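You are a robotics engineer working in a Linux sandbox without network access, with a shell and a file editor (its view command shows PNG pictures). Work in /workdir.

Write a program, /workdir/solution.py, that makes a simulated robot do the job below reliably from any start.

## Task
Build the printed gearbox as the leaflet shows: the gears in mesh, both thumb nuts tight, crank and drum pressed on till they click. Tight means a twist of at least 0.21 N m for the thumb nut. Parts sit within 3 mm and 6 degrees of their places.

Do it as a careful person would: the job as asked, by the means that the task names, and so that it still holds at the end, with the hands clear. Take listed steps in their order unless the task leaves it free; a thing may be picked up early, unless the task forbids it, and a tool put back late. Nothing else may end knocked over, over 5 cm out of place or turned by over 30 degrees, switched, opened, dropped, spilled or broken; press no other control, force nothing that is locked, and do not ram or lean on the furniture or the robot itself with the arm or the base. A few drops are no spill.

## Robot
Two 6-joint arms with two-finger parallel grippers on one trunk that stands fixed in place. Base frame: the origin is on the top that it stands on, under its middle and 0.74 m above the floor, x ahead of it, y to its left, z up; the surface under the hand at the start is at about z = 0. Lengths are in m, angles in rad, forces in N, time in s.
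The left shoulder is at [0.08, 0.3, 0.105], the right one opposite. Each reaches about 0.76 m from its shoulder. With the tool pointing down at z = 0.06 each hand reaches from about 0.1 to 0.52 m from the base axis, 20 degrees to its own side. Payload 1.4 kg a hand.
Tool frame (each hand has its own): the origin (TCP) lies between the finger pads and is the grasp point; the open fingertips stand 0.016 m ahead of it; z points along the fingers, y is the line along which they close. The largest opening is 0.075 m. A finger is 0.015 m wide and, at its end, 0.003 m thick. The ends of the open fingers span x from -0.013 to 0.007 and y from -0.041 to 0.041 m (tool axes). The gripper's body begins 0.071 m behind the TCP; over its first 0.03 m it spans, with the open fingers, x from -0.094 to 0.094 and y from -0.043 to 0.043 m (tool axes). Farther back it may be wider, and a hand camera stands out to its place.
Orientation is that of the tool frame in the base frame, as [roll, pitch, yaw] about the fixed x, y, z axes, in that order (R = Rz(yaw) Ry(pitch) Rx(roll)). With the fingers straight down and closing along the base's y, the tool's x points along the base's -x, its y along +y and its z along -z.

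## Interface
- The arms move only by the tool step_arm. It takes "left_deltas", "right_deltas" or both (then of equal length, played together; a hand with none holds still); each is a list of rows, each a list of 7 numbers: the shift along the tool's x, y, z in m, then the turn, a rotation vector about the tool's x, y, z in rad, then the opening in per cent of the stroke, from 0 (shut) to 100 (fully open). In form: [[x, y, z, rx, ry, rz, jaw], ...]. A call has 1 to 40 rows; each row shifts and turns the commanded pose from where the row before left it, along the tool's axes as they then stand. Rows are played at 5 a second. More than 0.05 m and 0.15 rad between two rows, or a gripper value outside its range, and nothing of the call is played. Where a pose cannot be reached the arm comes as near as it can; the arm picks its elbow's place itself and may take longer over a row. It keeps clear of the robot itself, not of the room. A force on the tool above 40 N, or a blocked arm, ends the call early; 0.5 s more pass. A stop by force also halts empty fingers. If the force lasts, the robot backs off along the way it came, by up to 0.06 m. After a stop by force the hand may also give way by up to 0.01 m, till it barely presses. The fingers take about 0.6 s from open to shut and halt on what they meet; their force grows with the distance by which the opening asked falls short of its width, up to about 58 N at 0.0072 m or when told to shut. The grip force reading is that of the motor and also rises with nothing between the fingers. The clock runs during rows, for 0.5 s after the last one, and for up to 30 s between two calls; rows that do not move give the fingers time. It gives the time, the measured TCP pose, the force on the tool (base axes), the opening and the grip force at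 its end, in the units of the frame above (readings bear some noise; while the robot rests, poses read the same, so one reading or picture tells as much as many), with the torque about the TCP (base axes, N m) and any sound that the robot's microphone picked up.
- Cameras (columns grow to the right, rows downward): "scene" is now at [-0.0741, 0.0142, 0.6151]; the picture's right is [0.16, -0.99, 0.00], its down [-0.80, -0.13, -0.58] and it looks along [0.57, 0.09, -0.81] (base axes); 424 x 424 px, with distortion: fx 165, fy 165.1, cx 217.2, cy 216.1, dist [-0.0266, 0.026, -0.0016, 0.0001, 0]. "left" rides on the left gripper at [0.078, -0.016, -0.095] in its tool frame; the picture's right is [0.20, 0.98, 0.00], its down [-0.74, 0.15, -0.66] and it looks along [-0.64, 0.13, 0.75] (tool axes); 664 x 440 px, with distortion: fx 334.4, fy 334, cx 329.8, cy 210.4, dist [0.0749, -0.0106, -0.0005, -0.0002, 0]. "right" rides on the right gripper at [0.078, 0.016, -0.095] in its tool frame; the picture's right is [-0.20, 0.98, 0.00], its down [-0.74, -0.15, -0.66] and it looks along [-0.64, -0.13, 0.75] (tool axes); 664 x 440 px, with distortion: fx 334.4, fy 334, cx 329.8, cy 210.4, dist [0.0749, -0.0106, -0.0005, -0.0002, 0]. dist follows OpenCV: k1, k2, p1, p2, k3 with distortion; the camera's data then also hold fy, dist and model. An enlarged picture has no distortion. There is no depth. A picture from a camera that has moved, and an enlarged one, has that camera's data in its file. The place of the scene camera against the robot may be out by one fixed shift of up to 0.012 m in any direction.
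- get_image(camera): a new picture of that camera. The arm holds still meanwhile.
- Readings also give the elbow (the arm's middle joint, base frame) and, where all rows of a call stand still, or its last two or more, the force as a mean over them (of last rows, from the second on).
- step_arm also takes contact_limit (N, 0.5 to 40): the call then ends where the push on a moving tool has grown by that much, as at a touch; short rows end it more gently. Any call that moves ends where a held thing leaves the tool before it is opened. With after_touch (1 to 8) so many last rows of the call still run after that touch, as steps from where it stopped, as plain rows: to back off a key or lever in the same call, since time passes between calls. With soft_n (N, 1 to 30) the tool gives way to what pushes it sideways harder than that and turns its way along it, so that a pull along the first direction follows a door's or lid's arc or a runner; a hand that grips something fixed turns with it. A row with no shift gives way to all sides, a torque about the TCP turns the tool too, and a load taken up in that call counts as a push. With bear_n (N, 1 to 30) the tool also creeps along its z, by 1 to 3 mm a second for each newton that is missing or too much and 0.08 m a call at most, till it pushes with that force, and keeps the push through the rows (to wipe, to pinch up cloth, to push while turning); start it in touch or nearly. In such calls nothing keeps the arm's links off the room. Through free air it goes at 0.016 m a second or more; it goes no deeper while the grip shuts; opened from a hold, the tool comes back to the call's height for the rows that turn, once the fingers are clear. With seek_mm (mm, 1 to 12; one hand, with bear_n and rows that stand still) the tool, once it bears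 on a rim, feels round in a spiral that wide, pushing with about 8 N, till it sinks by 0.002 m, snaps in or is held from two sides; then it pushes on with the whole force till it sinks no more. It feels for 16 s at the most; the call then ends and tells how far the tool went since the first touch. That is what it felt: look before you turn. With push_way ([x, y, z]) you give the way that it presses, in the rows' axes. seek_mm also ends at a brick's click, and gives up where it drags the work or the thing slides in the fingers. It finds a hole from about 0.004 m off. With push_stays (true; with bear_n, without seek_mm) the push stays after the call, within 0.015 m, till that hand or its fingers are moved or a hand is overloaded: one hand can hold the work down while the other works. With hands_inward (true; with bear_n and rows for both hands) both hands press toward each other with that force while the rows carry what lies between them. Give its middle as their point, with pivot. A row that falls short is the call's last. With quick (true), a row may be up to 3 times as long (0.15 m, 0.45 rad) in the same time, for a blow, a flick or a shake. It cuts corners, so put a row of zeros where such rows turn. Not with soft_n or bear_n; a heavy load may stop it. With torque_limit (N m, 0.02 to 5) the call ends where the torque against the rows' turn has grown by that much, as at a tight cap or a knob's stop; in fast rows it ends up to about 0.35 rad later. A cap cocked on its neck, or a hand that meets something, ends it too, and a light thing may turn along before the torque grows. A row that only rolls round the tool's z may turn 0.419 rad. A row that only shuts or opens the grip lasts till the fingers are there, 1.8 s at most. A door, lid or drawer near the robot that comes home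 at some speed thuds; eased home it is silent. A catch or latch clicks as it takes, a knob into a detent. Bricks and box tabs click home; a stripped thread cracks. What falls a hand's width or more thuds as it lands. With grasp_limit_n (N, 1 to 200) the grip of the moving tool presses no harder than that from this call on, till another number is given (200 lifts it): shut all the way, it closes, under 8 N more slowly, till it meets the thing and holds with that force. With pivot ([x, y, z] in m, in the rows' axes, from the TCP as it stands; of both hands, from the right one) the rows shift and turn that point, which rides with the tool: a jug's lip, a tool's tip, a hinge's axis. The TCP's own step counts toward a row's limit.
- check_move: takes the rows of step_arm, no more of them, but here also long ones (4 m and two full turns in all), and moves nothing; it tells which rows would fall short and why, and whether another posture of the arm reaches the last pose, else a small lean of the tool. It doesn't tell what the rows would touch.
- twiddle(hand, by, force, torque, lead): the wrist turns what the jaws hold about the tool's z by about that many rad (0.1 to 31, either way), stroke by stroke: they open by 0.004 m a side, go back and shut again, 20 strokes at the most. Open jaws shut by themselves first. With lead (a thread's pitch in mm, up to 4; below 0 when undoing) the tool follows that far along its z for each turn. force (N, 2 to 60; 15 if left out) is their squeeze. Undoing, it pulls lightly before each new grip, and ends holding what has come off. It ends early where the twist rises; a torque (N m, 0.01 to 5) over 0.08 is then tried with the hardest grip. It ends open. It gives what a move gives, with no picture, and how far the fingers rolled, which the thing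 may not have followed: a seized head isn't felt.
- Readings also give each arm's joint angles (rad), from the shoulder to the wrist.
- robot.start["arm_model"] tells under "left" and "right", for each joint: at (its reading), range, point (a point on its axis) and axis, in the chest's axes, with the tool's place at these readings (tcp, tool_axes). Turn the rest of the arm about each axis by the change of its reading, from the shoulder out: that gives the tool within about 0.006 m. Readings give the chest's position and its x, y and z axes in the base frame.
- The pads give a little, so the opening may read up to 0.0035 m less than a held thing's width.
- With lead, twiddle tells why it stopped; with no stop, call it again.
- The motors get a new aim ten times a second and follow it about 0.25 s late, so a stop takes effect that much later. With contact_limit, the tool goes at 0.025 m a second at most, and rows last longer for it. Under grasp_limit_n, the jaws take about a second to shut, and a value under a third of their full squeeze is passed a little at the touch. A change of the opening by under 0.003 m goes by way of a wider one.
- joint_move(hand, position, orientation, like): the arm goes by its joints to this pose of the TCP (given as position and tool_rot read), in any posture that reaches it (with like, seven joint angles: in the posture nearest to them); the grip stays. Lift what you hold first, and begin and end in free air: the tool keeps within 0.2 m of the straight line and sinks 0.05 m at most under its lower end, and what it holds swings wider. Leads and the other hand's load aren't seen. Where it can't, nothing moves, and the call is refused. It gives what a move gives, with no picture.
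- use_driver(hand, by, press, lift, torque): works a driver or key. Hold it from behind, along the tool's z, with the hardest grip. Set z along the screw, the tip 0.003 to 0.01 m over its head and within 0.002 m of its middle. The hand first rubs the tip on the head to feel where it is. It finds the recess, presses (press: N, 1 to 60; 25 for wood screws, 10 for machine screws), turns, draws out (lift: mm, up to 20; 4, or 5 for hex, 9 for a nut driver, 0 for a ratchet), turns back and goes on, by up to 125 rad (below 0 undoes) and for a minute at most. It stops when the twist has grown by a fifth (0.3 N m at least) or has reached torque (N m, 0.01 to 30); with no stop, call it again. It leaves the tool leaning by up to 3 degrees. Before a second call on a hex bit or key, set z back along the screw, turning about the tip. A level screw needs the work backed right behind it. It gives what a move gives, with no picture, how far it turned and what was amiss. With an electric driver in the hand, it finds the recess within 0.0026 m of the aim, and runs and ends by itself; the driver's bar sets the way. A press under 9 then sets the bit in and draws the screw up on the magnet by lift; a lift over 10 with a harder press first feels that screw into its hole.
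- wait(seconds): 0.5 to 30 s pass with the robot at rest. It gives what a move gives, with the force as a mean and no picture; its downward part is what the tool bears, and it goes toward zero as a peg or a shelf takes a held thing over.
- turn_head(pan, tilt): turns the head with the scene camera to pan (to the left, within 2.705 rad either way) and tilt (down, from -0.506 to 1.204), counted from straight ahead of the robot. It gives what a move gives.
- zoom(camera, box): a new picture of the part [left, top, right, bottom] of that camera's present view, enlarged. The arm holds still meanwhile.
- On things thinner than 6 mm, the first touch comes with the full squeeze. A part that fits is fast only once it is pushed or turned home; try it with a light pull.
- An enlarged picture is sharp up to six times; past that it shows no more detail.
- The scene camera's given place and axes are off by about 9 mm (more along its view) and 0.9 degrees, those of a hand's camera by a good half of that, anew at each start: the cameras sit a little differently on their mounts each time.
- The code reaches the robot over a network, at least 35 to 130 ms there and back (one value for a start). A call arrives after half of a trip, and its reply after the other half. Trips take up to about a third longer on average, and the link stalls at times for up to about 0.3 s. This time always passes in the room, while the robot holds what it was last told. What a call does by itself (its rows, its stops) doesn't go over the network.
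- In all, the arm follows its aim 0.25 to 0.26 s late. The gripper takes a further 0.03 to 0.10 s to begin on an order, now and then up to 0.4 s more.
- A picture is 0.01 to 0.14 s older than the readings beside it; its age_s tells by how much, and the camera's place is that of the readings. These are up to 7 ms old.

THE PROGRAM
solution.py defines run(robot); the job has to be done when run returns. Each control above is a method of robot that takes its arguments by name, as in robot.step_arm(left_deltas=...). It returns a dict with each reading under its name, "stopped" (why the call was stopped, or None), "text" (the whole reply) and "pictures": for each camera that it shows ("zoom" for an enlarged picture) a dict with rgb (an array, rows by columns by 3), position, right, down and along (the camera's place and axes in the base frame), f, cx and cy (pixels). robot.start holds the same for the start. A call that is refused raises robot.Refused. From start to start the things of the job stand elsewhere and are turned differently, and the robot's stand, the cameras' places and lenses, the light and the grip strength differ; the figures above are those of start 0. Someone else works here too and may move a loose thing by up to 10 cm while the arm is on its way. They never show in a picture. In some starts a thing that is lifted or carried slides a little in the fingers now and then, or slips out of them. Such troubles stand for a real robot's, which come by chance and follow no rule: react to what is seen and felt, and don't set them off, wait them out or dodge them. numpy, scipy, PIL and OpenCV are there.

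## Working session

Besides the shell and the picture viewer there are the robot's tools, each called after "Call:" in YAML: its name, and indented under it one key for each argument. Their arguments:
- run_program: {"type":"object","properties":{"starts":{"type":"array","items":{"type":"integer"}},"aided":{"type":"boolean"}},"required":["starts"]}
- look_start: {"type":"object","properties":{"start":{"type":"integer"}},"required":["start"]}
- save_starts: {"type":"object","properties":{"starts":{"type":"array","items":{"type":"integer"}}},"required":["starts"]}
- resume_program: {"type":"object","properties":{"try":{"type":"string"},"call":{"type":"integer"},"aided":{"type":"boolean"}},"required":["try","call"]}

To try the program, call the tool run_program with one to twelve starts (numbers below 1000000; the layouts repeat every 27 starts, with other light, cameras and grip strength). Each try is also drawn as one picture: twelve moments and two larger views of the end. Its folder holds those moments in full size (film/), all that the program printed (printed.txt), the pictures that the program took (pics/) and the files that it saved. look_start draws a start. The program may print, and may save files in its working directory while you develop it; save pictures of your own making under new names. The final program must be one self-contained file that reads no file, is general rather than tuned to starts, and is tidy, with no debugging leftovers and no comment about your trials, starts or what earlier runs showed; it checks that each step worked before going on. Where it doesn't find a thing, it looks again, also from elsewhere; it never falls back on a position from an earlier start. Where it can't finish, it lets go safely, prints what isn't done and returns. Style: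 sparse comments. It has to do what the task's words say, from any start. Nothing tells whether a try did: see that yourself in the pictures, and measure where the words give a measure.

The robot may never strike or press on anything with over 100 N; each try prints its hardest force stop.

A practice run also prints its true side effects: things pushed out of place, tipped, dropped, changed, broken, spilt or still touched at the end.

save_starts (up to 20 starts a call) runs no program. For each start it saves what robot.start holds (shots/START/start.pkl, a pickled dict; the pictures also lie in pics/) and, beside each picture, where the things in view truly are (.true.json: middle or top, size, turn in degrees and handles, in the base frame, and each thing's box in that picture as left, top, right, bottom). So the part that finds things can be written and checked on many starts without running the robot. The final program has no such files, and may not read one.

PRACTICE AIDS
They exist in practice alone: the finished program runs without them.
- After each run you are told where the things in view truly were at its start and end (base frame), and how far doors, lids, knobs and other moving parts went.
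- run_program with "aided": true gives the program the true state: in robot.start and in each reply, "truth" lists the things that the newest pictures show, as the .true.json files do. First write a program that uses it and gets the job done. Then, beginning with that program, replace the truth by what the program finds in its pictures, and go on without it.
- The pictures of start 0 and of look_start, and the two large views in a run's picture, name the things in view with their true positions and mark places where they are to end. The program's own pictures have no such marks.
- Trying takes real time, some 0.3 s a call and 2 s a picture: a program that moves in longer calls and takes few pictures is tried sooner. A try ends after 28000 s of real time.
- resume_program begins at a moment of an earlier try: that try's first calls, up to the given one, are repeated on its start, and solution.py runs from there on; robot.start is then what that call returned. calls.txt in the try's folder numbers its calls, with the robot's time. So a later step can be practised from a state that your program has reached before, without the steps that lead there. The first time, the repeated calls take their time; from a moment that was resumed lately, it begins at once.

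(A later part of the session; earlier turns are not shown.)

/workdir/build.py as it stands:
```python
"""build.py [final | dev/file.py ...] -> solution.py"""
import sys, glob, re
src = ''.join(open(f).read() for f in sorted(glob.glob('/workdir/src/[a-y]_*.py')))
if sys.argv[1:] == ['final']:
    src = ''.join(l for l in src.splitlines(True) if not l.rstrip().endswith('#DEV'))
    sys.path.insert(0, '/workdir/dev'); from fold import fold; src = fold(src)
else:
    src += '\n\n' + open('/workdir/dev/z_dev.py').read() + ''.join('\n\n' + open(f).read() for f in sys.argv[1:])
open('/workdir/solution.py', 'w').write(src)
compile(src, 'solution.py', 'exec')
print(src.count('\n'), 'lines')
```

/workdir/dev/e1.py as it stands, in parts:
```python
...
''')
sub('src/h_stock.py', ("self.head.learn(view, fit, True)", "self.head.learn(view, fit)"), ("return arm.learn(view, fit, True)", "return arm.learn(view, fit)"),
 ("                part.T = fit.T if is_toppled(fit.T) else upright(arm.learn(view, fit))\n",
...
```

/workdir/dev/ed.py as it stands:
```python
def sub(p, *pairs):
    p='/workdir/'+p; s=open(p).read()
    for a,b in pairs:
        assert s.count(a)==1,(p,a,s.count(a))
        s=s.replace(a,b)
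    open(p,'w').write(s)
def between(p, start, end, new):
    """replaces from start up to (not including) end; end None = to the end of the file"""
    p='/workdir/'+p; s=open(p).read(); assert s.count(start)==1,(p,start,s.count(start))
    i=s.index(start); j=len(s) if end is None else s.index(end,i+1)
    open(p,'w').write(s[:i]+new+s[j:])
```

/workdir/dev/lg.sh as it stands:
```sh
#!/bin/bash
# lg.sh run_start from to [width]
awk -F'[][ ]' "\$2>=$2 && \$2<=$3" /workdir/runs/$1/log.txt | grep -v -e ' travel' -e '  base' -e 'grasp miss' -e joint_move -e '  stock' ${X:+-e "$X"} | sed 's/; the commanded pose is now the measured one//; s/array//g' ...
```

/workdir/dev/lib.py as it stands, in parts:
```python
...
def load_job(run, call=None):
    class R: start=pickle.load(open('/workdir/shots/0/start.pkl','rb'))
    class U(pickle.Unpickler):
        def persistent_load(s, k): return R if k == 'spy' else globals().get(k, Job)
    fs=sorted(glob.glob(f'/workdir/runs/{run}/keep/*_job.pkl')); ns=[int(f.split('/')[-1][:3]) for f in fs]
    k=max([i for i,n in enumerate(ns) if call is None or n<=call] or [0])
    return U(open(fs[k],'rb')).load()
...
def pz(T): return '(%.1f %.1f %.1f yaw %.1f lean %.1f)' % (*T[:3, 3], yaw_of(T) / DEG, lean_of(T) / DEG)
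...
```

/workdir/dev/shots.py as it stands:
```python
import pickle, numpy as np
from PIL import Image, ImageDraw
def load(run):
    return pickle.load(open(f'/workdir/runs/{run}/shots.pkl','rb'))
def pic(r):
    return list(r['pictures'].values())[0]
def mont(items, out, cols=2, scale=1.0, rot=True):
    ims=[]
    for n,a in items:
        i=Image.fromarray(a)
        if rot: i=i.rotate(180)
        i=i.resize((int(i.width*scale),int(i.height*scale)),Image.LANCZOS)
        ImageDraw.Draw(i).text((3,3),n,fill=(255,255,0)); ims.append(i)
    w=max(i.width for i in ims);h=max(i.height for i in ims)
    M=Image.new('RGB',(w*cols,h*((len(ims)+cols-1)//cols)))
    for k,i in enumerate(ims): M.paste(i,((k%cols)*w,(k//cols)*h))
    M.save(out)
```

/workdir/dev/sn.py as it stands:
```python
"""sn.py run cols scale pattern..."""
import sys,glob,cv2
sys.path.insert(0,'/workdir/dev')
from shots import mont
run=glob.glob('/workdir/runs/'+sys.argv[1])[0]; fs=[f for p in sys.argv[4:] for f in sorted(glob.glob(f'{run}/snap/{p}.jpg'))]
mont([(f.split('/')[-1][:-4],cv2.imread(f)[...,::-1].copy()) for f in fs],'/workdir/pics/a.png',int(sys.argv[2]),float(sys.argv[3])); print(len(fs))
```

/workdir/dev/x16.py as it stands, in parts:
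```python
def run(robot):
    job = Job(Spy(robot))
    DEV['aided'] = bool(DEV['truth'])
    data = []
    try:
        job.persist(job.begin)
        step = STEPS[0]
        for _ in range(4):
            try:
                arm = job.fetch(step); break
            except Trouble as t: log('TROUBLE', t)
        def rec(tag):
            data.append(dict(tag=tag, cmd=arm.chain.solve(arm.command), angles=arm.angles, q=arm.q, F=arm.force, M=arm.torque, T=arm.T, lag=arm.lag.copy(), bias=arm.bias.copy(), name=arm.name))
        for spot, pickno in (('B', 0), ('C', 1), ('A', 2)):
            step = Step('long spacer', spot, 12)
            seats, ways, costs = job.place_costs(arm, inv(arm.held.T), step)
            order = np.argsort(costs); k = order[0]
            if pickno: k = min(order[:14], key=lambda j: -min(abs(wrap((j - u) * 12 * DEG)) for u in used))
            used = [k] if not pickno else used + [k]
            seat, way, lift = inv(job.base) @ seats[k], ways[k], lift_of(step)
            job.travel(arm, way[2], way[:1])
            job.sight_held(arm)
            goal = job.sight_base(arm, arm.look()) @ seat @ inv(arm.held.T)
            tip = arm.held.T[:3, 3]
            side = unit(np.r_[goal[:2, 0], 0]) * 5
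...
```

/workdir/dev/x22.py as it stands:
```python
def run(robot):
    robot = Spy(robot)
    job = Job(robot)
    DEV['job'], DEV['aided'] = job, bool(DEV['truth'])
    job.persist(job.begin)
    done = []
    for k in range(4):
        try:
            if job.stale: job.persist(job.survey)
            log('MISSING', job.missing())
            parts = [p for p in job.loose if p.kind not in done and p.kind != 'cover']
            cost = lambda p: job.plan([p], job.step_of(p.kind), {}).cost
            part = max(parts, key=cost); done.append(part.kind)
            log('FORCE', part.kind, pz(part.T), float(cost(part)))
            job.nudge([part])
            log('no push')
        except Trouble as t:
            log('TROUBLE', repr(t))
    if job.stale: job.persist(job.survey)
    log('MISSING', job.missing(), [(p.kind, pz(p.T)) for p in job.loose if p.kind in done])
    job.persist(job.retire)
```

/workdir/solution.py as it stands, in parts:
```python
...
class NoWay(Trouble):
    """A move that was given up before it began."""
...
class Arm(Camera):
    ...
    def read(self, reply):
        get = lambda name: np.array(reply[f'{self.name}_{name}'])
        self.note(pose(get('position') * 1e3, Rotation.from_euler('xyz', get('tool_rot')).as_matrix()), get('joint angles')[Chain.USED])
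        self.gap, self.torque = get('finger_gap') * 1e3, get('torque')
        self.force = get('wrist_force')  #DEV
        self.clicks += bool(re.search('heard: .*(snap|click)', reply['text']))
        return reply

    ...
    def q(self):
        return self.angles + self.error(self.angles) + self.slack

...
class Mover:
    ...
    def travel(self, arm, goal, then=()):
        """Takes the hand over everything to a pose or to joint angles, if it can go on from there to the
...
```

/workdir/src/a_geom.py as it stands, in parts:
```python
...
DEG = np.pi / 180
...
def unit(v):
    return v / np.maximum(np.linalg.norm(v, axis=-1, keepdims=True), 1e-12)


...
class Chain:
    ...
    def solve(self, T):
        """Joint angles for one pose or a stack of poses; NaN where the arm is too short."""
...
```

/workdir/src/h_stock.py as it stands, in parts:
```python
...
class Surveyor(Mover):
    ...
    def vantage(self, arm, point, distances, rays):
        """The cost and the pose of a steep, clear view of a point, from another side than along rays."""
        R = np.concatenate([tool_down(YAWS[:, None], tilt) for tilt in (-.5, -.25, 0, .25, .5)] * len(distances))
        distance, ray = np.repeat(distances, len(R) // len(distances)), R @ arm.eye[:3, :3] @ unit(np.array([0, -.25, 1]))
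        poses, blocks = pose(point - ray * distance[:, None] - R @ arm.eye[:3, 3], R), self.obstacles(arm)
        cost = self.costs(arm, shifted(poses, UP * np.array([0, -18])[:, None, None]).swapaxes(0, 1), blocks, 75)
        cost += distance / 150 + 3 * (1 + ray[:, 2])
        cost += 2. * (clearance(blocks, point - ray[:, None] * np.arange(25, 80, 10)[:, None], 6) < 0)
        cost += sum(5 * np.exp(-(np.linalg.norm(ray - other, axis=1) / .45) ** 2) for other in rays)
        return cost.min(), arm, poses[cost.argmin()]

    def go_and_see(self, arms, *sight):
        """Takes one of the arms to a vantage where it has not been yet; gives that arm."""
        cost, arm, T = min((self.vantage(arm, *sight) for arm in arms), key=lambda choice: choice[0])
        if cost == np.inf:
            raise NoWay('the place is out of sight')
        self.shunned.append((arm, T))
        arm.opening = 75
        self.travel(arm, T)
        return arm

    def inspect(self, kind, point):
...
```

Call:
run_program:
  starts: [3,5,13,16,17,22]
  aided: true

```text
start 3: the program ran to its end; ended at 199 s after 74 calls; force stops 0; side effects: none; picture: runs/046_start3/film.png
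truly, at the start (base frame, m): gearbox base middle [0.308, 0.159, 0.033], turned -98.0 degrees; pillar middle [0.32, -0.175, 0.017], turned -85.0 degrees; pillar middle [0.149, 0.27, 0.017], turned 113.0 degrees; pillar middle [0.244, -0.015, 0.017], turned 67.0 degrees; pillar middle [0.504, 0.141, 0.017], turned -30.0 degrees; short spacer middle [0.517, -0.156, 0.006], turned 152.0 degrees; long spacer middle [0.497, 0.219, 0.011], turned -109.0 degrees; double gear middle [0.244, 0.359, 0.011], turned 67.0 degrees; input pinion middle [0.319, 0.376, 0.028], turned 147.0 degrees; output gear middle [0.396, 0.449, 0.017], turned -91.0 degrees; gearbox cover middle [0.43, 0.135, 0.004], turned -90.0 degrees; thumb nut middle [0.289, -0.019, 0.007], turned 41.0 degrees; thumb nut middle [0.184, 0.051, 0.007], turned 39.0 degrees; crank middle [0.495, 0.307, 0.015], turned 109.0 degrees; winding drum middle [0.433, 0.375, 0.009], turned 92.0 degrees; burnt hot end middle [0.435, -0.265, 0.007], turned -90.0 degrees
truly, at the end (base frame, m): gearbox base middle [0.308, 0.159, 0.033], turned -98.0 degrees; pillar middle [0.32, -0.175, 0.017], turned -85.0 degrees; pillar middle [0.149, 0.27, 0.017], turned 113.0 degrees; pillar middle [0.244, -0.015, 0.017], turned 67.0 degrees; pillar middle [0.504, 0.141, 0.017], turned -30.0 degrees; long spacer middle [0.497, 0.219, 0.011], turned -109.0 degrees; double gear middle [0.256, 0.465, 0.011], turned -101.0 degrees; double gear middle [0.244, 0.359, 0.011], turned 67.0 degrees; input pinion middle [0.364, 0.332, 0.028], turned 149.0 degrees; output gear middle [0.396, 0.449, 0.017], turned -91.0 degrees; gearbox cover middle [0.43, 0.135, 0.004], turned -90.0 degrees; thumb nut middle [0.289, -0.019, 0.007], turned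 41.0 degrees; thumb nut middle [0.184, 0.051, 0.007], turned 39.0 degrees; crank middle [0.495, 0.307, 0.015], turned 109.0 degrees; winding drum middle [0.433, 0.375, 0.009], turned 92.0 degrees; new hot end middle [0.305, -0.23, 0.007], turned -90.0 degrees

start 5: the program ran to its end; ended at 396 s after 153 calls; force stops 0; side effects: none; picture: runs/046_start5/film.png
truly, at the start (base frame, m): gearbox base middle [0.286, 0.081, 0.033], turned -88.0 degrees; pillar middle [0.479, -0.109, 0.017], turned -140.0 degrees; pillar middle [0.251, -0.148, 0.017], turned 178.0 degrees; pillar middle [0.434, -0.12, 0.017], turned 170.0 degrees; pillar middle [0.12, -0.046, 0.017], turned 57.0 degrees; short spacer middle [0.399, -0.204, 0.006], turned -74.0 degrees; double gear middle [0.382, 0.448, 0.011], turned -175.0 degrees; double gear middle [0.122, 0.081, 0.011], turned 145.0 degrees; output gear middle [0.366, 0.346, 0.017], turned 25.0 degrees; gearbox cover middle [0.409, 0.12, 0.004], turned -77.0 degrees; thumb nut middle [0.502, -0.067, 0.007], turned 86.0 degrees; thumb nut middle [0.082, -0.113, 0.007], turned 166.0 degrees; winding drum middle [0.445, 0.327, 0.009], turned 35.0 degrees; burnt hot end middle [0.385, -0.315, 0.007], turned -90.0 degrees; cooling fan middle [0.395, -0.4, 0.005], turned -90.0 degrees; new hot end middle [0.255, -0.28, 0.007], turned -90.0 degrees
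truly, at the end (base frame, m): gearbox base middle [0.286, 0.081, 0.033], turned -88.0 degrees; pillar middle [0.51, -0.144, 0.017], turned -152.0 degrees; pillar middle [0.251, -0.148, 0.017], turned 178.0 degrees; pillar middle [0.434, -0.12, 0.017], turned 170.0 degrees; pillar middle [0.12, -0.046, 0.017], turned 57.0 degrees; double gear middle [0.418, 0.436, 0.011], turned -180.0 degrees; double gear middle [0.122, 0.081, 0.011], turned 145.0 degrees; input pinion middle [0.178, 0.354, 0.028], turned -179.0 degrees; output gear middle [0.366, 0.346, 0.017], turned 25.0 degrees; gearbox cover middle [0.409, 0.12, 0.004], turned -77.0 degrees; thumb nut middle [0.473, -0.157, 0.007], turned 79.0 degrees; thumb nut middle [0.082, -0.113, 0.007], turned 166.0 degrees; crank middle [0.258, 0.416, 0.015], turned -84.0 degrees; winding drum middle [0.445, 0.327, 0.009], turned 35.0 degrees; new hot end middle [0.255, -0.28, 0.007], turned -90.0 degrees; print head stand middle [0.265, -0.425, 0.026], turned -90.0 degrees

start 13: the program ran to its end; ended at 491 s after 203 calls; force stops 0; side effects: none; picture: runs/046_start13/film.png
truly, at the start (base frame, m): gearbox base middle [0.201, 0.166, 0.033], turned -90.0 degrees; pillar middle [0.343, 0.033, 0.017], turned -118.0 degrees; pillar middle [0.281, -0.039, 0.017], turned -115.0 degrees; pillar middle [0.108, 0.111, 0.017], turned 6.0 degrees; pillar middle [0.37, 0.125, 0.017], turned -7.0 degrees; short spacer middle [0.092, -0.024, 0.006], turned -173.0 degrees; short spacer middle [0.185, -0.071, 0.006], turned 167.0 degrees; long spacer middle [0.397, 0.088, 0.011], turned -67.0 degrees; input pinion middle [-0.021, 0.303, 0.028], turned 4.0 degrees; output gear middle [0.001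, 0.16, 0.017], turned -135.0 degrees; gearbox cover middle [0.309, 0.187, 0.004], turned -94.0 degrees; thumb nut middle [0.315, -0.092, 0.007], turned 57.0 degrees; thumb nut middle [0.455, 0.008, 0.007], turned -10.0 degrees; crank middle [0.385, 0.434, 0.015], turned 82.0 degrees; winding drum middle [0.343, 0.366, 0.009], turned 24.0 degrees; gearbox leaflet middle [0.529, 0.288, 0.133], turned -91.0 degrees
truly, at the end (base frame, m): gearbox base middle [0.201, 0.166, 0.033], turned -90.0 degrees; pillar middle [0.343, 0.033, 0.017], turned -118.0 degrees; pillar middle [0.281, -0.039, 0.017], turned -115.0 degrees; pillar middle [0.108, 0.111, 0.017], turned 6.0 degrees; pillar middle [0.386, 0.163, 0.017], turned -1.0 degrees; short spacer middle [0.092, -0.024, 0.006], turned -173.0 degrees; short spacer middle [0.185, -0.071, 0.006], turned 167.0 degrees; long spacer middle [0.397, 0.088, 0.011], turned -67.0 degrees; double gear middle [0.165, 0.403, 0.011], turned -112.0 degrees; double gear middle [0.304, 0.459, 0.011], turned 59.0 degrees; input pinion middle [-0.04, 0.339, 0.028], turned -23.0 degrees; output gear middle [0.001, 0.16, 0.017], turned -135.0 degrees; gearbox cover middle [0.309, 0.187, 0.004], turned -94.0 degrees; thumb nut middle [0.315, -0.092, 0.007], turned 57.0 degrees; thumb nut middle [0.455, 0.008, 0.007], turned -10.0 degrees; crank middle [0.385, 0.434, 0.015], turned 82.0 degrees

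start 16: the program ran to its end; ended at 251 s after 97 calls; force stops 0; side effects: none; picture: runs/046_start16/film.png
truly, at the start (base frame, m): gearbox base middle [0.338, 0.229, 0.033], turned -91.0 degrees; pillar middle [0.19, 0.199, 0.017], turned -113.0 degrees; pillar middle [0.43, 0.016, 0.017], turned -116.0 degrees; pillar middle [0.302, 0.061, 0.017], turned -129.0 degrees; pillar middle [0.258, 0.109, 0.017], turned 92.0 degrees; short spacer middle [0.351, 0.057, 0.006], turned -107.0 degrees; short spacer middle [0.072, 0.034, 0.006], turned -128.0 degrees; long spacer middle [0.178, 0.243, 0.011], turned -27.0 degrees; double gear middle [0.394, 0.542, 0.011], turned -35.0 degrees; input pinion middle [0.496, 0.208, 0.028], turned 111.0 degrees; output gear middle [0.332, 0.419, 0.017], turned -12.0 degrees; gearbox cover middle [0.43, 0.235, 0.004], turned -90.0 degrees; thumb nut middle [0.344, -0.01, 0.007], turned -24.0 degrees; thumb nut middle [0.496, 0.113, 0.007], turned 51.0 degrees; crank middle [0.153, 0.594, 0.015], turned -58.0 degrees; winding drum middle [0.483, 0.466, 0.009], turned -176.0 degrees
truly, at the end (base frame, m): gearbox base middle [0.338, 0.229, 0.033], turned -91.0 degrees; pillar middle [0.19, 0.199, 0.017], turned -113.0 degrees; pillar middle [0.473, -0.002, 0.017], turned -129.0 degrees; pillar middle [0.302, 0.061, 0.017], turned -129.0 degrees; pillar middle [0.258, 0.109, 0.017], turned 92.0 degrees; short spacer middle [0.351, 0.057, 0.006], turned -107.0 degrees; short spacer middle [0.072, 0.034, 0.006], turned -128.0 degrees; long spacer middle [0.178, 0.243, 0.011], turned -27.0 degrees; double gear middle [0.394, 0.542, 0.011], turned -35.0 degrees; double gear middle [0.237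, 0.428, 0.011], turned 9.0 degrees; input pinion middle [0.496, 0.208, 0.028], turned 111.0 degrees; output gear middle [0.332, 0.419, 0.017], turned -12.0 degrees; gearbox cover middle [0.43, 0.235, 0.004], turned -90.0 degrees; thumb nut middle [0.344, -0.01, 0.007], turned -24.0 degrees; thumb nut middle [0.496, 0.113, 0.007], turned 51.0 degrees; crank middle [0.14, 0.578, 0.015], turned -98.0 degrees

start 17: the program ran to its end; ended at 342 s after 154 calls; force stops 0; side effects: none; picture: runs/046_start17/film.png
truly, at the start (base frame, m): gearbox base middle [0.333, 0.082, 0.033], turned -77.0 degrees; pillar middle [0.221, -0.034, 0.017], turned -51.0 degrees; pillar middle [0.189, -0.094, 0.017], turned 14.0 degrees; pillar middle [0.311, -0.204, 0.017], turned 101.0 degrees; pillar middle [0.224, -0.188, 0.017], turned 123.0 degrees; long spacer middle [0.123, -0.165, 0.011], turned -51.0 degrees; double gear middle [0.163, 0.137, 0.011], turned -171.0 degrees; double gear middle [0.169, 0.224, 0.011], turned 140.0 degrees; input pinion middle [0.205, 0.357, 0.028], turned -63.0 degrees; output gear middle [0.31, 0.273, 0.017], turned 55.0 degrees; gearbox cover middle [0.528, -0.152, 0.004], turned 24.0 degrees; thumb nut middle [0.369, -0.159, 0.007], turned 13.0 degrees; thumb nut middle [0.268, -0.116, 0.007], turned 113.0 degrees; crank middle [0.472, 0.304, 0.015], turned 63.0 degrees; winding drum middle [0.448, 0.064, 0.009], turned -171.0 degrees; burnt hot end middle [0.435, -0.365, 0.007], turned -90.0 degrees
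truly, at the end (base frame, m): gearbox base middle [0.333, 0.082, 0.033], turned -77.0 degrees; pillar middle [0.221, -0.034, 0.017], turned -51.0 degrees; pillar middle [0.189, -0.094, 0.017], turned 14.0 degrees; pillar middle [0.31, -0.253, 0.017], turned 112.0 degrees; pillar middle [0.224, -0.188, 0.017], turned 123.0 degrees; long spacer middle [0.093, -0.126, 0.011], turned -28.0 degrees; double gear middle [0.163, 0.137, 0.011], turned -171.0 degrees; double gear middle [0.169, 0.224, 0.011], turned 140.0 degrees; input pinion middle [0.205, 0.357, 0.028], turned -63.0 degrees; output gear middle [0.31, 0.273, 0.017], turned 55.0 degrees; gearbox cover middle [0.528, -0.152, 0.004], turned 24.0 degrees; thumb nut middle [0.369, -0.116, 0.007], turned 15.0 degrees; thumb nut middle [0.268, -0.116, 0.007], turned 113.0 degrees; crank middle [0.472, 0.304, 0.015], turned 63.0 degrees; winding drum middle [0.448, 0.064, 0.009], turned -171.0 degrees; new hot end middle [0.305, -0.33, 0.007], turned -90.0 degrees

start 22: the program ran to its end; ended at 319 s after 129 calls; force stops 0; side effects: none; picture: runs/046_start22/film.png
truly, at the start (base frame, m): gearbox base middle [0.277, 0.009, 0.033], turned -90.0 degrees; pillar middle [0.451, -0.034, 0.017], turned 46.0 degrees; pillar middle [0.374, -0.263, 0.017], turned -149.0 degrees; pillar middle [0.354, -0.196, 0.017], turned 175.0 degrees; pillar middle [0.201, 0.108, 0.017], turned 153.0 degrees; short spacer middle [0.143, -0.154, 0.006], turned -138.0 degrees; long spacer middle [0.289, -0.274, 0.011], turned -51.0 degrees; double gear middle [0.114, 0.084, 0.011], turned -135.0 degrees; double gear middle [0.244, 0.342, 0.011], turned -42.0 degrees; input pinion middle [0.214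, 0.264, 0.028], turned -38.0 degrees; output gear middle [0.378, 0.272, 0.017], turned -13.0 degrees; gearbox cover middle [0.374, 0.032, 0.004], turned -86.0 degrees; thumb nut middle [0.183, -0.018, 0.007], turned 103.0 degrees; thumb nut middle [0.065, -0.076, 0.007], turned -180.0 degrees; crank middle [0.237, 0.21, 0.015], turned 166.0 degrees; winding drum middle [0.339, 0.362, 0.009], turned -53.0 degrees
truly, at the end (base frame, m): gearbox base middle [0.277, 0.009, 0.033], turned -90.0 degrees; pillar middle [0.451, -0.034, 0.017], turned 46.0 degrees; pillar middle [0.374, -0.263, 0.017], turned -149.0 degrees; pillar middle [0.354, -0.196, 0.017], turned 175.0 degrees; pillar middle [0.201, 0.108, 0.017], turned 153.0 degrees; short spacer middle [0.143, -0.154, 0.006], turned -138.0 degrees; long spacer middle [0.289, -0.274, 0.011], turned -51.0 degrees; double gear middle [0.114, 0.084, 0.011], turned -135.0 degrees; double gear middle [0.244, 0.342, 0.011], turned -42.0 degrees; input pinion middle [0.182, 0.235, 0.028], turned -41.0 degrees; output gear middle [0.378, 0.272, 0.017], turned -13.0 degrees; gearbox cover middle [0.374, 0.032, 0.004], turned -86.0 degrees; thumb nut middle [0.183, -0.018, 0.007], turned 103.0 degrees; thumb nut middle [0.065, -0.076, 0.007], turned -180.0 degrees; crank middle [0.272, 0.216, 0.015], turned 137.0 degrees; winding drum middle [0.339, 0.362, 0.009], turned -53.0 degrees
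```

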